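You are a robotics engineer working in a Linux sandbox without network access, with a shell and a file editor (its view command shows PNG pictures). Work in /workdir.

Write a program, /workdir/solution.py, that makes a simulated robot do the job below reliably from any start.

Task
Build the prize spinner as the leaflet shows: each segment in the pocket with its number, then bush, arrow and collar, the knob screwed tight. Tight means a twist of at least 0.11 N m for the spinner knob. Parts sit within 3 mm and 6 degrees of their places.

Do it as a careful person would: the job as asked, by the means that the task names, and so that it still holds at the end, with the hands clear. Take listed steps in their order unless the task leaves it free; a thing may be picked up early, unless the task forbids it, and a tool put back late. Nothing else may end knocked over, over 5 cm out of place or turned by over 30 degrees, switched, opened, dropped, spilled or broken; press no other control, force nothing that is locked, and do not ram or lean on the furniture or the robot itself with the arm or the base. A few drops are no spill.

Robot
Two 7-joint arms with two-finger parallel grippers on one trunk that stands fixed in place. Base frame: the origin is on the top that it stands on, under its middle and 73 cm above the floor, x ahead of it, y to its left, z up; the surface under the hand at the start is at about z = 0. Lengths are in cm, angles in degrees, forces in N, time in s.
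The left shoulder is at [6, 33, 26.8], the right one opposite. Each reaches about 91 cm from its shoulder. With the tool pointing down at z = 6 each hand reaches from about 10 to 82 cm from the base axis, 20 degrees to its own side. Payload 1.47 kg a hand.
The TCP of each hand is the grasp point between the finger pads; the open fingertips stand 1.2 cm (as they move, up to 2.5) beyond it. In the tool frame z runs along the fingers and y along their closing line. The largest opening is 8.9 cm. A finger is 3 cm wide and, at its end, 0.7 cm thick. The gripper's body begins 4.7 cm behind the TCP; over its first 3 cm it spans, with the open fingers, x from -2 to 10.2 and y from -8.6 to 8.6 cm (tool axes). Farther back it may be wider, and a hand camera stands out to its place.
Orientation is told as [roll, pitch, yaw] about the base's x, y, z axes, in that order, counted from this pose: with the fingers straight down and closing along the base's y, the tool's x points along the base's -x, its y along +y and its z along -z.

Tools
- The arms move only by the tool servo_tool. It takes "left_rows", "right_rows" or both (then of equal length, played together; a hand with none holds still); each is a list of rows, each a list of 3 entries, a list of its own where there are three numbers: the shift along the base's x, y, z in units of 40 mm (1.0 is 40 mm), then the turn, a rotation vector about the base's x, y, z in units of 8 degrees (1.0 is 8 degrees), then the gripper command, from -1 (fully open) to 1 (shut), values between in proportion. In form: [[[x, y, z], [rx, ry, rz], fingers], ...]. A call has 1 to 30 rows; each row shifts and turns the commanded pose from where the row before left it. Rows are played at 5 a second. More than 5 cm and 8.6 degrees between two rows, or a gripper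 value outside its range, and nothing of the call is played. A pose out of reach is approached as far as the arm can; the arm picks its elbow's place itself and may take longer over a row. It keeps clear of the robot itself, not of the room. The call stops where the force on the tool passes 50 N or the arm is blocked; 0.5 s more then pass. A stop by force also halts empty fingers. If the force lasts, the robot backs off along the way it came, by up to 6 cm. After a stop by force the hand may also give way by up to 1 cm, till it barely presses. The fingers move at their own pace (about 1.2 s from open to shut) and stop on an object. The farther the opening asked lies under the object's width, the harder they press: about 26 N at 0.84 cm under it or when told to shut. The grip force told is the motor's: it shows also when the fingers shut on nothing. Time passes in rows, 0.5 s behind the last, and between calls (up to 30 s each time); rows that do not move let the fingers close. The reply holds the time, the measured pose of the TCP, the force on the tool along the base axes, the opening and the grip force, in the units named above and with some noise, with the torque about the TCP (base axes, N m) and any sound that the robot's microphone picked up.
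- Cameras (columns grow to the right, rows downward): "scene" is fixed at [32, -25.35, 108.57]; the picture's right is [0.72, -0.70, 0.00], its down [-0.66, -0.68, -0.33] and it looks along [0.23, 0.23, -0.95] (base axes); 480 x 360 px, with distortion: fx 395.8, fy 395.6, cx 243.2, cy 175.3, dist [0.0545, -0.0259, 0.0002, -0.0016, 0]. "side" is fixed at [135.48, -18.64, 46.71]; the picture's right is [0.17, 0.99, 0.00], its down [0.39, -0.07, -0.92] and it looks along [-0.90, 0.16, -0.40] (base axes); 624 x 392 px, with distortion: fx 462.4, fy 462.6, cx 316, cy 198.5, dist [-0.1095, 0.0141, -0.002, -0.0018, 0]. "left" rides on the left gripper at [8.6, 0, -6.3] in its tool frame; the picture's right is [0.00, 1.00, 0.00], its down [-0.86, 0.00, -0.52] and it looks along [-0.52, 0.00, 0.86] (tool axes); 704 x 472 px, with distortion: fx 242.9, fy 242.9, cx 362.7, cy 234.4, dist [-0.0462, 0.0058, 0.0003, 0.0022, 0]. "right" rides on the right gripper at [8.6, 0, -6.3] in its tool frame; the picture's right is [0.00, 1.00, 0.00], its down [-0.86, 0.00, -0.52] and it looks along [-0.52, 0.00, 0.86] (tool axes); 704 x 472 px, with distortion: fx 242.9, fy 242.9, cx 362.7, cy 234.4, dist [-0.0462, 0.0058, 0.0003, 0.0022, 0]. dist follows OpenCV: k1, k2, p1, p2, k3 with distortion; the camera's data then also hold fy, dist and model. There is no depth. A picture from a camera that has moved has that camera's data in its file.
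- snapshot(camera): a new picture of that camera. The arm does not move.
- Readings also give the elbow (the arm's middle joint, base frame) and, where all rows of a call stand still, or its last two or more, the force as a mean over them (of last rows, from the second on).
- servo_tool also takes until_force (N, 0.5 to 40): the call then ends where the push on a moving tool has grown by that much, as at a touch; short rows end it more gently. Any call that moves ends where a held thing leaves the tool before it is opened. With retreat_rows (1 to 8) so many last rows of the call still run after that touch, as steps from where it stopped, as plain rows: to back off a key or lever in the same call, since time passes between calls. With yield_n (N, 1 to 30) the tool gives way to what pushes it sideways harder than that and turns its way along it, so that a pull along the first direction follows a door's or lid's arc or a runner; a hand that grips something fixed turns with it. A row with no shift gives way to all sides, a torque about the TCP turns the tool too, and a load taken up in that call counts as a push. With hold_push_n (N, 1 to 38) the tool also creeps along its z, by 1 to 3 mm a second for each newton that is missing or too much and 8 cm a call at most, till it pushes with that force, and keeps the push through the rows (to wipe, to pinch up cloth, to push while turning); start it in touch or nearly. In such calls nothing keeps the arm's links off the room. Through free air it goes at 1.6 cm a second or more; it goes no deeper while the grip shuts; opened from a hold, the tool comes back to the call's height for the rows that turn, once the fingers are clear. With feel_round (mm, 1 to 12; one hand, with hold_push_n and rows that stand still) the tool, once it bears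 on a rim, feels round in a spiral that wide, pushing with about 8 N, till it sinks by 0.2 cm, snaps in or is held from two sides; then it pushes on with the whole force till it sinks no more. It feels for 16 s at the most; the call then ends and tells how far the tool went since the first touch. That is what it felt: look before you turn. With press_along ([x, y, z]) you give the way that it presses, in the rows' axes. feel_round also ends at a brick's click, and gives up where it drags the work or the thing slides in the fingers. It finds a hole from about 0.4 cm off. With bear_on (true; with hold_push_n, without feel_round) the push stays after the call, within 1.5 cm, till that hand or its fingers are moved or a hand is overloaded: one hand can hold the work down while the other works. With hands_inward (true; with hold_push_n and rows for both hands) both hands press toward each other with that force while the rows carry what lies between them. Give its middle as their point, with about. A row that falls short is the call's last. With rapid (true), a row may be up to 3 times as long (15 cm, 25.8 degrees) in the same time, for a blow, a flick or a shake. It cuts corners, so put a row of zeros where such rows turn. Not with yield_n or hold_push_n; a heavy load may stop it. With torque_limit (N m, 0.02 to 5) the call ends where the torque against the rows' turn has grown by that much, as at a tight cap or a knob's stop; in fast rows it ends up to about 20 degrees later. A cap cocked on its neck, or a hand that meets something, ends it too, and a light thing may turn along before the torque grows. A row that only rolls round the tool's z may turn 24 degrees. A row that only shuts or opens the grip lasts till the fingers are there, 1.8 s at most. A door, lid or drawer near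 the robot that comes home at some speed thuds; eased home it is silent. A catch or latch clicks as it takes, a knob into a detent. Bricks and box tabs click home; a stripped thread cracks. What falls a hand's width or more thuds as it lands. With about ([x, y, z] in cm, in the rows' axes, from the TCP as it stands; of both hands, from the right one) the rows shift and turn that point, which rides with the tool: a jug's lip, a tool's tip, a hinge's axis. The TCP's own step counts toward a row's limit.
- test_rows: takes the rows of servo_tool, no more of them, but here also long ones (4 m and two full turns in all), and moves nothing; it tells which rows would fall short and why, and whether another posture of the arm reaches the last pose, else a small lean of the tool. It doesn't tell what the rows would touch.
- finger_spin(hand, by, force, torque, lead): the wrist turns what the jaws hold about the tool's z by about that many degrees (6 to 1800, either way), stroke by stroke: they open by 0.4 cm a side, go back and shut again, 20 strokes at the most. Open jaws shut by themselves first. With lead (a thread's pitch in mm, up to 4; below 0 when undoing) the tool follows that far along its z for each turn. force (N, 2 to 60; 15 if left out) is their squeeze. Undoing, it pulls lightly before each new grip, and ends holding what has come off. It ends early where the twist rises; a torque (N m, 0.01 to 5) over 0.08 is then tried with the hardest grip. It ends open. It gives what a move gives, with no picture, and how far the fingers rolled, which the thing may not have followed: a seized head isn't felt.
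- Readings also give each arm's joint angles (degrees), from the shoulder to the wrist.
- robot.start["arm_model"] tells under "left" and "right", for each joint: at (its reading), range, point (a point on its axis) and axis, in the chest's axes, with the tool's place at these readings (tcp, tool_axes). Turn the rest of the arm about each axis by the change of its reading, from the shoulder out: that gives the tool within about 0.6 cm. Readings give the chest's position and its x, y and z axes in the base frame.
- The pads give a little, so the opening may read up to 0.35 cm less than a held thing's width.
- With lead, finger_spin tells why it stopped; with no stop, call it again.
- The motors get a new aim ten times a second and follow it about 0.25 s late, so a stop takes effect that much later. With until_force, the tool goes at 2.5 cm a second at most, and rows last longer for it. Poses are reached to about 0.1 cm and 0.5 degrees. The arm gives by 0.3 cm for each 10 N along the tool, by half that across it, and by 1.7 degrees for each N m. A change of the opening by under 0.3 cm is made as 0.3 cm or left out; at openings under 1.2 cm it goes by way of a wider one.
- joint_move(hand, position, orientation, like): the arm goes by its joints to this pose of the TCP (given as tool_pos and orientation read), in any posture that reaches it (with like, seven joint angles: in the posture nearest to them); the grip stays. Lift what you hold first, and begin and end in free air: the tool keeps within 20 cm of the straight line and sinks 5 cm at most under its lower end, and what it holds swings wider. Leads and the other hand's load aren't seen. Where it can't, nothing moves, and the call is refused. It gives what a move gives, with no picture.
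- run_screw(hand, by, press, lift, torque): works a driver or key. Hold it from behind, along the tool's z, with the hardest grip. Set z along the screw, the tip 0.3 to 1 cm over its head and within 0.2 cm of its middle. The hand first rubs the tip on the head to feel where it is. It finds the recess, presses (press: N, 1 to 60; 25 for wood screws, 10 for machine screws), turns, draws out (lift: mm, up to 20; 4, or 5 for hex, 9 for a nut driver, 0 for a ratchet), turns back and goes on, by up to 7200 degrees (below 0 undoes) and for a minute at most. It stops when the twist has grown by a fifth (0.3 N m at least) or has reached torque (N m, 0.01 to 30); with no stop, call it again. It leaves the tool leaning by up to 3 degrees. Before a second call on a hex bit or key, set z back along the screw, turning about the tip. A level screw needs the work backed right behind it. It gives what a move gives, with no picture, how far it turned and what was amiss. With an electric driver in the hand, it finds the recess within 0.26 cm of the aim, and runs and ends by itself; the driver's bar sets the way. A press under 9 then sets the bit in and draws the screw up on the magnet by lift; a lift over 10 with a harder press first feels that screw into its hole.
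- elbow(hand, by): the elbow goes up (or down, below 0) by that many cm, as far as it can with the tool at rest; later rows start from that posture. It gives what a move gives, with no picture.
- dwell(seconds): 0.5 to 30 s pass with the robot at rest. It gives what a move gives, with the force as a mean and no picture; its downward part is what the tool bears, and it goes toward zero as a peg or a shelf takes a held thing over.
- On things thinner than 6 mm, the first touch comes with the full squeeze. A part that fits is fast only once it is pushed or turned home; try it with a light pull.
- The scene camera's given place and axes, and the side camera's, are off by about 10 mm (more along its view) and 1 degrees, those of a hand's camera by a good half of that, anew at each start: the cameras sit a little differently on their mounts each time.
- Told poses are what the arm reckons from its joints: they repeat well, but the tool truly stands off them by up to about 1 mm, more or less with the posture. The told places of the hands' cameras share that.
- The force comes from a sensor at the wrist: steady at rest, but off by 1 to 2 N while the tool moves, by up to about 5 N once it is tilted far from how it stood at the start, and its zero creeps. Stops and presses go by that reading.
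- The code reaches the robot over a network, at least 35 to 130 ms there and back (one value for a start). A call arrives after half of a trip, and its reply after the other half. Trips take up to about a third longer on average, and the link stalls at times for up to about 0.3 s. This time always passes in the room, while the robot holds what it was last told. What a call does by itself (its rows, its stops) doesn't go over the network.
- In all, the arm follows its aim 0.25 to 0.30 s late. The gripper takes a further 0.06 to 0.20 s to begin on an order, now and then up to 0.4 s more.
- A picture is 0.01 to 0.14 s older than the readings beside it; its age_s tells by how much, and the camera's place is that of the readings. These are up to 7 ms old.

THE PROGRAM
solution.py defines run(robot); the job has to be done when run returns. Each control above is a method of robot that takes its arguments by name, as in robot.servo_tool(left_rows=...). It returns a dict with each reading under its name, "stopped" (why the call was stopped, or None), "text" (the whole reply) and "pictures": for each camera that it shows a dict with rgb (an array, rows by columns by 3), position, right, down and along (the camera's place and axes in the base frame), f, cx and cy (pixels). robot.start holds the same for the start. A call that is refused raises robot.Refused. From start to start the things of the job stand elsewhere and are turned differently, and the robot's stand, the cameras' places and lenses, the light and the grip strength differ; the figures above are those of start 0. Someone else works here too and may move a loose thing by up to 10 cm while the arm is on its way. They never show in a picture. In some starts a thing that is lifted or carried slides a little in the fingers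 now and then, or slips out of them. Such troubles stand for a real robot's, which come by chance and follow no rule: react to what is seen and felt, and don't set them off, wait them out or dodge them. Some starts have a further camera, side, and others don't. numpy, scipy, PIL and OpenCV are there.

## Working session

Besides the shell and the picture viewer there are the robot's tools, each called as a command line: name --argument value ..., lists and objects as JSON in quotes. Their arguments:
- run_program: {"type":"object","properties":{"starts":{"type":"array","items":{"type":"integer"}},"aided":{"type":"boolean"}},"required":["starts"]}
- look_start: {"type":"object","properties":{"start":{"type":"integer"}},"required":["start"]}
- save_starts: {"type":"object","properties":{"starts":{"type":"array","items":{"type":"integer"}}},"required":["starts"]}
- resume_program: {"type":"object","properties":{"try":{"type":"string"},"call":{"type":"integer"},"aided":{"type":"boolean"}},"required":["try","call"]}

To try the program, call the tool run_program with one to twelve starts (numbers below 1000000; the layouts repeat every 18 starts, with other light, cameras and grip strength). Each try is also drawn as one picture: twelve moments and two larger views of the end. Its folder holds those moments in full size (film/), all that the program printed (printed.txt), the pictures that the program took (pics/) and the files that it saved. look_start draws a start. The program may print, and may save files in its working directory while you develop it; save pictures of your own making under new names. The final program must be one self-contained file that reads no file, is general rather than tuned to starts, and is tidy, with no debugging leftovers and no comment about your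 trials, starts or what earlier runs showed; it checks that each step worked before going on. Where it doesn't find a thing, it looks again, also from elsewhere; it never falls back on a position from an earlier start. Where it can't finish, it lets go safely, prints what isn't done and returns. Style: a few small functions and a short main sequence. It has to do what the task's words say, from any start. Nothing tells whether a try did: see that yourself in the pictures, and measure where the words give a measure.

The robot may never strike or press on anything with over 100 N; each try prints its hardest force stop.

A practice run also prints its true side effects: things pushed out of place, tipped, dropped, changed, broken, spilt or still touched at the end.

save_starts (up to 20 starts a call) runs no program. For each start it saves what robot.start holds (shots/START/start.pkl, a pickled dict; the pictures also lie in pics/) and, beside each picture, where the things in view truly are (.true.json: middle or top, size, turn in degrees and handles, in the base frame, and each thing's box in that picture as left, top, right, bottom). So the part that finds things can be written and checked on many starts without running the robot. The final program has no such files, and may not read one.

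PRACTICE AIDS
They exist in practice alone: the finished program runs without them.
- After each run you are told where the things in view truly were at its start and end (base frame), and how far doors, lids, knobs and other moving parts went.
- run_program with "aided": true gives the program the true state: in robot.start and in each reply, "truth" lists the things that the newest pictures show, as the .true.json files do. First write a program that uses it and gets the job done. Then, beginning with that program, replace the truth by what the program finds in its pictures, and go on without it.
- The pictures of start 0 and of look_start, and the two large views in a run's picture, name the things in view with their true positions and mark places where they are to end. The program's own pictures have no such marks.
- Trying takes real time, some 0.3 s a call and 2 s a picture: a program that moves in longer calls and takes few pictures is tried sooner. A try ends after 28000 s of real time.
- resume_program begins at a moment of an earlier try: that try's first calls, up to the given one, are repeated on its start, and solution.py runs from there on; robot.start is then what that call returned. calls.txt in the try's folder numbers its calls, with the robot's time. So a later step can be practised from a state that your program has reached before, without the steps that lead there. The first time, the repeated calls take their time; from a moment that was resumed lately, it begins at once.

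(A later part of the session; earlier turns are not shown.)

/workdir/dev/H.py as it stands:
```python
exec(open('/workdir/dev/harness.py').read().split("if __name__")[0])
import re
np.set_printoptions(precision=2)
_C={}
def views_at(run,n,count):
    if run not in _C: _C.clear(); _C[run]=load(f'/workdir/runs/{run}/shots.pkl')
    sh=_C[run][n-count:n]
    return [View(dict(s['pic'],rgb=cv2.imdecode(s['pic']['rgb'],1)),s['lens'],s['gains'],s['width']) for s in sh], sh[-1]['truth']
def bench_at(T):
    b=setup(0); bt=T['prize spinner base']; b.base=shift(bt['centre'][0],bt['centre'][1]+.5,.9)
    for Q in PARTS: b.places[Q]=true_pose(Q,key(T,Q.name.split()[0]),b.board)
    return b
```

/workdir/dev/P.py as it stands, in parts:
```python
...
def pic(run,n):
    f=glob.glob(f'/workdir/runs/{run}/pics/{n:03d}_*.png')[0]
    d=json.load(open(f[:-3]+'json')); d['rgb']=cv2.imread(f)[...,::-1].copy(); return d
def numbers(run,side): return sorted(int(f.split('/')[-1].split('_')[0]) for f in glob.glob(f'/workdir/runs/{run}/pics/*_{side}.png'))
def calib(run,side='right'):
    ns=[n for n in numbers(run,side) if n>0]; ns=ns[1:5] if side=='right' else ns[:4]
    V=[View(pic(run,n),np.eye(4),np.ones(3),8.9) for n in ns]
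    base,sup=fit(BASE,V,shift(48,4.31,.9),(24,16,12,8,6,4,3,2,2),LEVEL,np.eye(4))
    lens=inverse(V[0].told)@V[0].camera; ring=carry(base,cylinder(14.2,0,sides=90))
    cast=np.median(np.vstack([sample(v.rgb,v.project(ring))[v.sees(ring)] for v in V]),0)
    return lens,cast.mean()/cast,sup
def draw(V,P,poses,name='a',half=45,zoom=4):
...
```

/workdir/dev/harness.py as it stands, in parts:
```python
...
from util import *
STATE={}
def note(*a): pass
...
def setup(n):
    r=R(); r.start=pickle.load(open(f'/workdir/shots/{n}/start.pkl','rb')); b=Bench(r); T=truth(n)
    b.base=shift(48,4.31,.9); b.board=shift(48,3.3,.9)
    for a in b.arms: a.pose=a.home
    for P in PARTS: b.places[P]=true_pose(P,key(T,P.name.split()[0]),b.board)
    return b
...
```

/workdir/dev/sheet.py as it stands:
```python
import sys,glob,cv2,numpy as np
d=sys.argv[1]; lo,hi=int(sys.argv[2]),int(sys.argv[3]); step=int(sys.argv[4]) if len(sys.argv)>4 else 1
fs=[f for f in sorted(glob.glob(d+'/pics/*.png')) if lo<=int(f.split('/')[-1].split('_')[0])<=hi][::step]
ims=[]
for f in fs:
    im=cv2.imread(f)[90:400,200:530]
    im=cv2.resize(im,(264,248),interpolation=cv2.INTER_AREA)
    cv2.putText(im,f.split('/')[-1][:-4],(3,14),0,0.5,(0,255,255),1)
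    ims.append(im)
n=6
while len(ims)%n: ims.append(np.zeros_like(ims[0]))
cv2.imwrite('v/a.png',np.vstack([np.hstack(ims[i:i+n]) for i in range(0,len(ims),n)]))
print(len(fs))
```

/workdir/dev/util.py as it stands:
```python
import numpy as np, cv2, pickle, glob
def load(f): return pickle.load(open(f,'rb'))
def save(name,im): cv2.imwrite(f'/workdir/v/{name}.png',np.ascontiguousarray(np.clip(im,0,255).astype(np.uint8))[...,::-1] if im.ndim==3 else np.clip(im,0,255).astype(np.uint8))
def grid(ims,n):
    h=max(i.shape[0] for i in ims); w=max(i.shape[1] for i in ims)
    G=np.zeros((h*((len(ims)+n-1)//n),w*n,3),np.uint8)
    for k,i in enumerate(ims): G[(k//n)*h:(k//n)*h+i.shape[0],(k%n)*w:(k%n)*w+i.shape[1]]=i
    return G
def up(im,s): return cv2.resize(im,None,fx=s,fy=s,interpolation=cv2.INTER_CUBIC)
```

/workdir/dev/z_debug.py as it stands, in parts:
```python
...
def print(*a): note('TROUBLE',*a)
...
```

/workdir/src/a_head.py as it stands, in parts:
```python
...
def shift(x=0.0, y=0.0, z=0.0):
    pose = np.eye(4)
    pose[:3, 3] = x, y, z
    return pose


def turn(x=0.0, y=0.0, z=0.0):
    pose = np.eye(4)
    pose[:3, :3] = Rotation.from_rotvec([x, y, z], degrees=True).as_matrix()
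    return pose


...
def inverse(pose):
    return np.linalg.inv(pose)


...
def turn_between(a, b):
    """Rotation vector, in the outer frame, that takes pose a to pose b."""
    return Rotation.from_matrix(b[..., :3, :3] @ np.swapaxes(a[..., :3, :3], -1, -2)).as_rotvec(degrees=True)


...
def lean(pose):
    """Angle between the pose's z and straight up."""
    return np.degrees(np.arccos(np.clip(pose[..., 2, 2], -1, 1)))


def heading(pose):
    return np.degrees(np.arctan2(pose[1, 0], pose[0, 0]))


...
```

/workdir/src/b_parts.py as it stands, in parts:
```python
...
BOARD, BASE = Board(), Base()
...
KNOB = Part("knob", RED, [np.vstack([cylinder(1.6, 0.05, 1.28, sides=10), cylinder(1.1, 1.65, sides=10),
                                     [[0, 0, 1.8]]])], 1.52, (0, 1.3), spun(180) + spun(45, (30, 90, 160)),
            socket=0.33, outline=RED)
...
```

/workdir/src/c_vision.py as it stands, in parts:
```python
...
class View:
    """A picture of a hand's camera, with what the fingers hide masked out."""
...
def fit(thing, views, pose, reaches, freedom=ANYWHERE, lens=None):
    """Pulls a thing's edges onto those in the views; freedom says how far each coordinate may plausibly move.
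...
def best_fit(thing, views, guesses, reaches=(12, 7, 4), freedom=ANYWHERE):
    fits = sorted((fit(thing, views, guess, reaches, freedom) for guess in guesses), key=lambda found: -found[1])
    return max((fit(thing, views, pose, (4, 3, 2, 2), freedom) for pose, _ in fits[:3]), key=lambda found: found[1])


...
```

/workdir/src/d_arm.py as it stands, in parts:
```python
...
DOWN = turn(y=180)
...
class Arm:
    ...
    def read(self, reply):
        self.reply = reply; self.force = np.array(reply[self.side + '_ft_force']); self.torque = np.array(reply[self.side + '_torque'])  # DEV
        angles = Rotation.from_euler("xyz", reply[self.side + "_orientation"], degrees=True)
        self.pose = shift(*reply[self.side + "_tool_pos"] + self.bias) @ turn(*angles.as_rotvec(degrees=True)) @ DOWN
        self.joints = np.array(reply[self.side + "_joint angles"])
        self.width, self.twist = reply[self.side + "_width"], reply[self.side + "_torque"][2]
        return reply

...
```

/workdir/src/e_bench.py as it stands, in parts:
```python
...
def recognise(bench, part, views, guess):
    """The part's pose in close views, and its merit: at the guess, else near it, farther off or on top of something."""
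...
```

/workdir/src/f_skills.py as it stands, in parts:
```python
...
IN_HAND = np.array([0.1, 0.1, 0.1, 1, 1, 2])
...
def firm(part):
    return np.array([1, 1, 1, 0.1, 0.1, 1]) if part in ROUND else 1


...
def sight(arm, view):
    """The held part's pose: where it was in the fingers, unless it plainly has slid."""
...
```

```bash
cd /workdir && cat > dev/k5.py <<'E'
exec(open('/workdir/dev/P.py').read())
run=sys.argv[1]; cal={s:calib(run,s) for s in('right','left')}; base=shift(48,4.31,.9); last=None
for n,side in sorted((n,s) for s in cal for n in numbers(run,s) if n>0):
    v=View(pic(run,n),cal[side][0],cal[side][1],3)
    if np.linalg.norm(v.camera[:2,3]-base[:2,3])>20: continue
    p,s=fit(BASE,[v],base,(14,8,5,3,2,2),np.array([1,1,.01,.1,.1,3]))
    if s>0.6:
        base=shift(*p[:2,3],.9)@turn(z=heading(p)); now=np.r_[p[:2,3],heading(p)]
        if last is None or np.abs(now-last)[:2].max()>0.2 or abs(now[2]-last[2])>1: print(n,side,now,round(s,2),'prev pic',locals().get('pn')); last=now
        pn=n
E
python3 dev/k5.py 033_start209
```

```text
9 right [48.05  4.31  0.16] 0.79 prev pic None
541 right [47.7   4.73 -2.52] 0.85 prev pic 532
```

View /workdir/runs/033_start209/film.png

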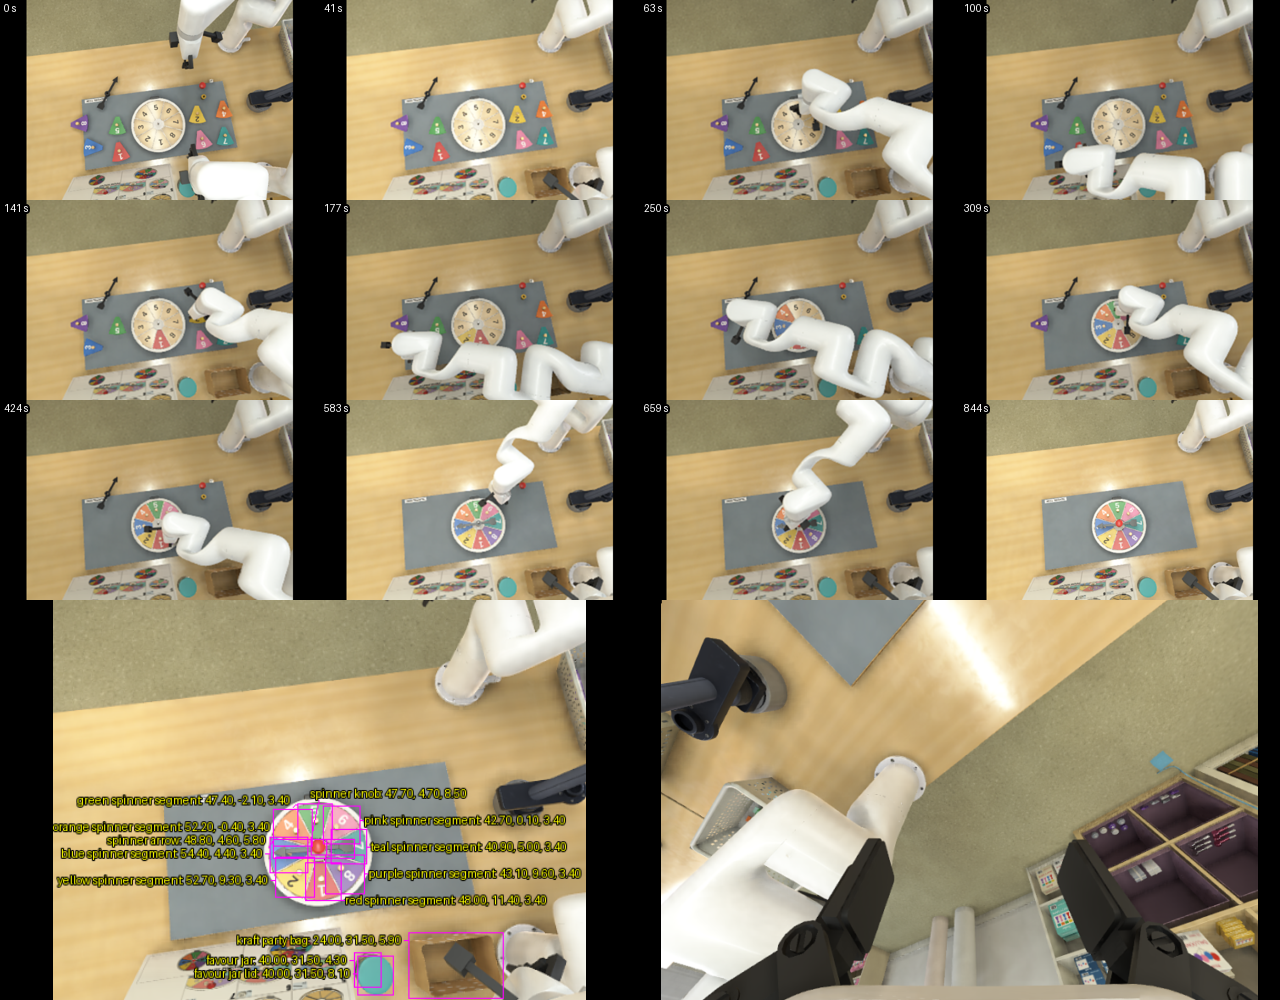

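```bash
cd /workdir && ls runs/033_start209/pics | grep png | tail -22 | tr '\n' ' '; echo; sed -n 470,541p runs/033_start209/calls.txt | awk '{printf "%s %s %s; ",$1,$2,$4}'; python3 dev/sheet.py runs/033_start209 505 560
```

```text
507_right.png 510_right.png 512_right.png 515_right.png 519_right.png 523_right.png 528_right.png 530_right.png 532_right.png 541_right.png 543_right.png 545_right.png 549_right.png 558_right.png 560_right.png 562_right.png 566_right.png 581_right.png 583_right.png 585_right.png 588_right.png 591_right.png 
470 621.6 snapshot; 471 622.4 servo_tool; 472 624.2 servo_tool; 473 625.6 servo_tool; 474 625.6 snapshot; 475 626.8 servo_tool; 476 628.2 joint_move; 477 629.9 joint_move; 478 631.0 servo_tool; 479 631.1 snapshot; 480 632.5 servo_tool; 481 632.6 snapshot; 482 633.8 servo_tool; 483 633.9 snapshot; 484 636.4 servo_tool; 485 638.2 servo_tool; 486 659.2 finger_spin; 487 660.6 servo_tool; 488 662.1 servo_tool; 489 664.9 joint_move; 490 666.1 servo_tool; 491 666.2 snapshot; 492 668.1 servo_tool; 493 668.1 snapshot; 494 670.0 servo_tool; 495 670.1 snapshot; 496 671.7 servo_tool; 497 674.1 joint_move; 498 675.3 servo_tool; 499 675.4 snapshot; 500 676.7 servo_tool; 501 679.0 servo_tool; 502 745.0 finger_spin; 503 746.4 servo_tool; 504 748.1 servo_tool; 505 751.3 joint_move; 506 752.5 servo_tool; 507 752.6 snapshot; 508 754.4 servo_tool; 509 754.5 snapshot; 510 756.4 servo_tool; 511 756.4 snapshot; 512 758.3 servo_tool; 513 760.4 joint_move; 514 761.6 servo_tool; 515 761.7 snapshot; 516 762.9 servo_tool; 517 765.3 servo_tool; 518 816.1 finger_spin; 519 817.5 servo_tool; 520 818.9 servo_tool; 521 820.1 servo_tool; 522 821.3 servo_tool; 523 822.5 servo_tool; 524 824.1 servo_tool; 525 825.5 servo_tool; 526 827.2 servo_tool; 527 829.4 joint_move; 528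 830.6 servo_tool; 529 830.7 snapshot; 530 832.5 servo_tool; 531 832.6 snapshot; 532 834.4 servo_tool; 533 834.5 snapshot; 534 836.1 joint_move; 535 837.3 servo_tool; 536 837.4 snapshot; 537 838.7 joint_move; 538 839.9 servo_tool; 539 840.0 snapshot; 540 842.4 joint_move; 541 843.6 servo_tool; 16
```

View /workdir/v/a.png

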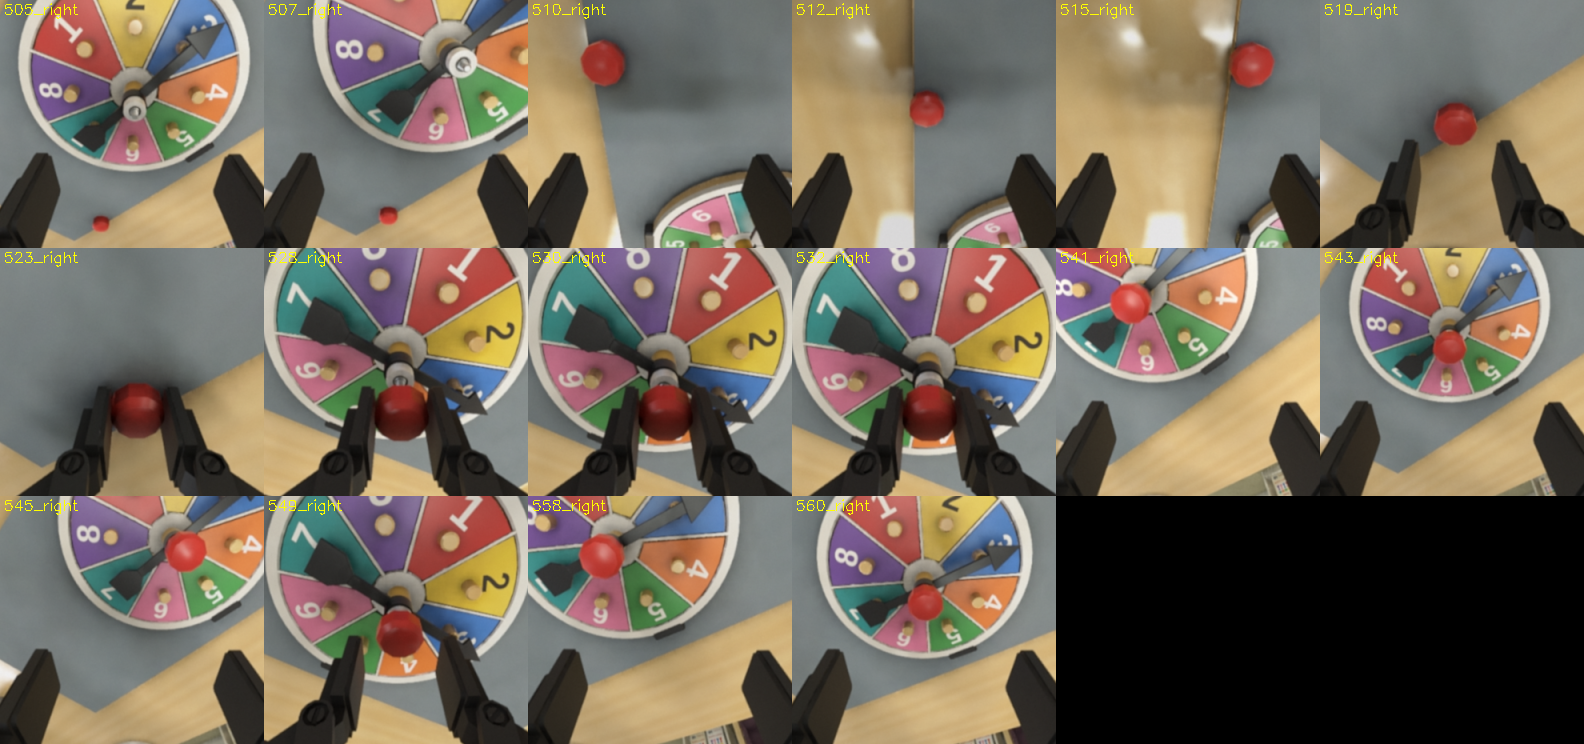

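```bash
cd /workdir && cat > dev/k6.py <<'E'
exec(open('/workdir/dev/P.py').read())
for run in sorted(x.split('/')[-1] for x in glob.glob('/workdir/runs/033_*')):
    calls=[l.split() for l in open(f'/workdir/runs/{run}/calls.txt')]; k=[i for i,c in enumerate(calls) if c[-1]=='finger_spin'][0]
    after=sum(c[-1]=='snapshot' for c in calls[k:])
    allp=sorted((n,s) for s in('left','right') for n in numbers(run,s) if n>0)
    n,side=allp[-after-1]; lens,g,_=calib(run,side); v=View(pic(run,n),lens,g,3.05)
    base,s=fit(BASE,[v],shift(48,4.31,.9),(14,8,5,3,2,2),np.array([1,1,.01,.1,.1,3]))
    kp,ks=best_fit(KNOB,[v],[v.tool@shift(x,0,2.74)@DOWN@turn(z=a) for x in(-.4,0,.4) for a in (0,18)],(8,5,3),np.array([.5,.5,.03,.1,.1,6]))
    n2,side2=allp[-after+1]; v2=View(pic(run,n2),lens,g,8.9); b2,s2=fit(BASE,[v2],base,(14,8,5,3,2,2),np.array([1,1,.01,.1,.1,3]))
    print(run[4:],side,n,'hold',(inverse(v.tool)@kp)[:3,3],round(ks,2),'tool-axis',(v.tool@shift(z=2.7))[:2,3]-base[:2,3],'lean',round(float(lean(v.tool@DOWN)),1),'base moved',b2[:2,3]-base[:2,3],round(heading(b2)-heading(base),1),'spin s',round(float(calls[k][1])-float(calls[k-1][1])))
E
python3 dev/k6.py
```

```text
start206 right 535 hold [0.09 0.04 2.74] 0.78 tool-axis [ 0.   -0.08] lean 0.1 base moved [-0.04  0.01] -0.0 spin s 20
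start207 left 519 hold [0.1  0.02 2.7 ] 0.8 tool-axis [-0.07  0.02] lean 0.2 base moved [-0.06  0.02] -0.1 spin s 20
start208 right 530 hold [0.02 0.05 2.72] 0.76 tool-axis [-0.04 -0.03] lean 0.1 base moved [-0.02  0.04] 0.0 spin s 20
start209 right 532 hold [-0.13  0.1   2.65] 0.65 tool-axis [-0.26  0.2 ] lean 5.1 base moved [-0.32  0.41] -2.6 spin s 21
start210 right 569 hold [0.   0.07 2.72] 0.79 tool-axis [-0.02 -0.03] lean 0.2 base moved [-0.03 -0.03] 0.0 spin s 20
start211 right 536 hold [0.03 0.04 2.69] 0.68 tool-axis [-0.05 -0.14] lean 0.2 base moved [-0.01 -0.07] -0.1 spin s 20
start212 left 504 hold [ 0.05 -0.02  2.69] 0.77 tool-axis [-0.05  0.02] lean 0.7 base moved [-0.02  0.05] -0.0 spin s 20
start213 left 537 hold [ 0.   -0.    2.71] 0.73 tool-axis [ 0.07 -0.01] lean 0.5 base moved [ 0.01 -0.04] 0.1 spin s 20
start214 right 518 hold [0.01 0.1  2.74] 0.74 tool-axis [-0.11 -0.  ] lean 0.7 base moved [-0.08 -0.03] -0.1 spin s 20
start215 right 553 hold [0.06 0.06 2.68] 0.79 tool-axis [-0.03 -0.1 ] lean 0.6 base moved [-0.02 -0.04] 0.2 spin s 20
start216 left 555 hold [0.03 0.01 2.73] 0.66 tool-axis [ 0.04 -0.04] lean 0.5 base moved [0.03 0.01] 0.0 spin s 20
start217 right 535 hold [-0.07  0.04  2.72] 0.81 tool-axis [-0.09  0.11] lean 0.3 base moved [-0.08  0.05] 0.0 spin s 20
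```

```bash
cd /workdir && cat > dev/k7.py <<'E'
exec(open('/workdir/dev/P.py').read())
run='033_start209'; lens,g,_=calib(run); b=setup(11)
V=[View(pic(run,n),lens,g,8.9) for n in(510,512,515)]; p,w=recognise(b,KNOB,V,shift(24.4,-11.4,.9)); print(p[:3,3],lean(p),w,heading(p))
v=View(pic(run,519),lens,g,4.3); p,s=fit(KNOB,[v],p,(10,6,4,3,2),np.array([.5,.5,.02,.3,.3,3])); print('pre',s,lean(p),heading(p),lean(v.tool@DOWN))
v=View(pic(run,523),lens,g,3.05); p,s=fit(KNOB,[v],p,(8,5,3,2,2),np.array([.3,.3,.03,1,1,6])*firm(KNOB)); hold=inverse(v.tool)@p; print('picked',s,hold[:3,3],lean(hold@DOWN),heading(hold),lean(v.tool@DOWN))
arm=b.arms[0]; arm.part,arm.hold=KNOB,hold; ims=[draw([v],KNOB,[p],half=50)]
for n in 528,530,532:
    v=View(pic(run,n),lens,g,3.05); q,s=fit(KNOB,[v],v.tool@arm.hold,(3,2,2),IN_HAND*firm(KNOB)*[1,1,.3,1,1,1]); p=sight(arm,v)
    print(n,'plain',round(s,2),'chosen',round(fit(KNOB,[v],p,(2,),IN_HAND*.01)[1],2),arm.hold[:3,3],round(float(lean(arm.hold@DOWN)),1),round(heading(arm.hold)),'tool lean',round(float(lean(v.tool@DOWN)),1),turn_between(DOWN,turn(z=-heading(v.tool@DOWN))@v.tool)); ims.append(draw([v],KNOB,[p],half=50))
cv2.imwrite('/workdir/v/a.png',np.hstack(ims))
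E
python3 dev/k7.py
```

```text
[ 24.41 -11.36   0.9 ] 8.573945062021717e-05 0.8792840650625562 -2.4464937942873584
pre 0.7939719269709864 0.048305789022422094 -1.2252467073679154 0.3428885426901334
picked 0.8001699271097724 [-0.01  0.05  2.69] 0.14563177612027445 54.09733408475136 0.11082637806281147Traceback (most recent call last):
  File "/workdir/dev/k7.py", line 8, in <module>
    v=View(pic(run,n),lens,g,3.05); q,s=fit(KNOB,[v],v.tool@arm.hold,(3,2,2),IN_HAND*firm(KNOB)*[1,1,.3,1,1,1]); p=sight(arm,v)
                                                                                                                   ~~~~~^^^^^^^
  File "<string>", line 1114, in sight
NameError: name 'in_tool' is not defined
```

```bash
cd /workdir && sed -i "s/^STATE={}/STATE={}\nin_tool=lambda *a: None/" dev/harness.py && python3 dev/k7.py
```

```text
[ 24.41 -11.36   0.9 ] 8.573945062021717e-05 0.8792840650625562 -2.4464937942873584
pre 0.7939719269709864 0.048305789022422094 -1.2252467073679154 0.3428885426901334
picked 0.8001699271097724 [-0.01  0.05  2.69] 0.14563177612027445 54.09733408475136 0.11082637806281147
528 plain 0.61 chosen 0.87 [-0.32  0.08  2.74] 5.9 53 tool lean 0.2 [-0.25 -0.   -0.  ]
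530 plain 0.79 chosen 0.79 [-0.29  0.09  2.74] 5.9 53 tool lean 4.4 [ 0.07  4.42 -0.  ]
532 plain 0.81 chosen 0.81 [-0.29  0.09  2.73] 5.9 52 tool lean 5.1 [-0.02  5.1   0.  ]
```

View /workdir/v/a.png

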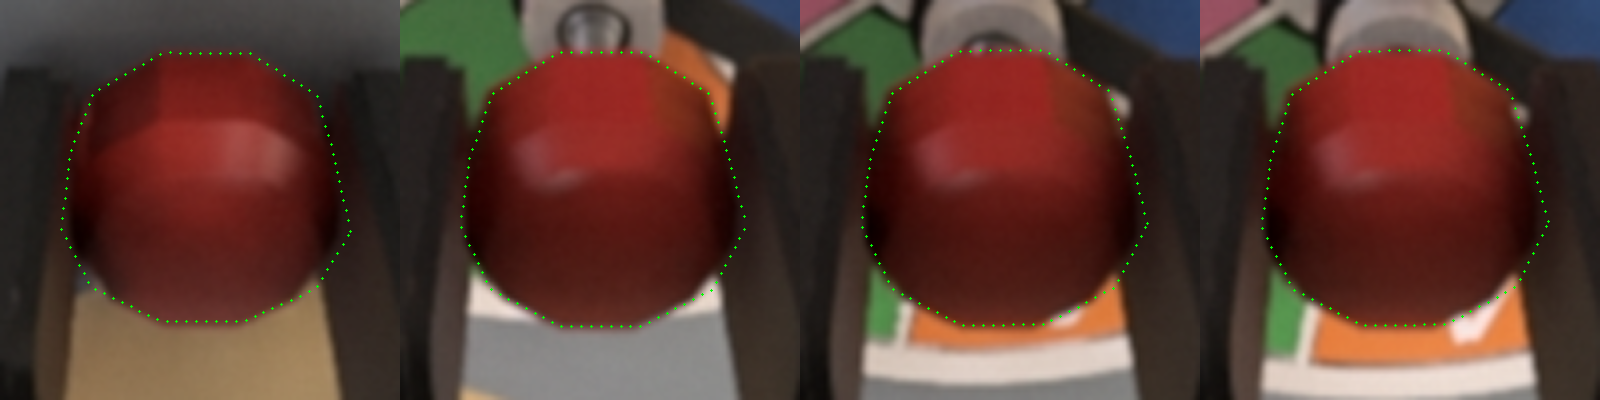

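```bash
cd /workdir && cmp solution.py bak/final2.py && echo "same file"
```

```text
same file
```

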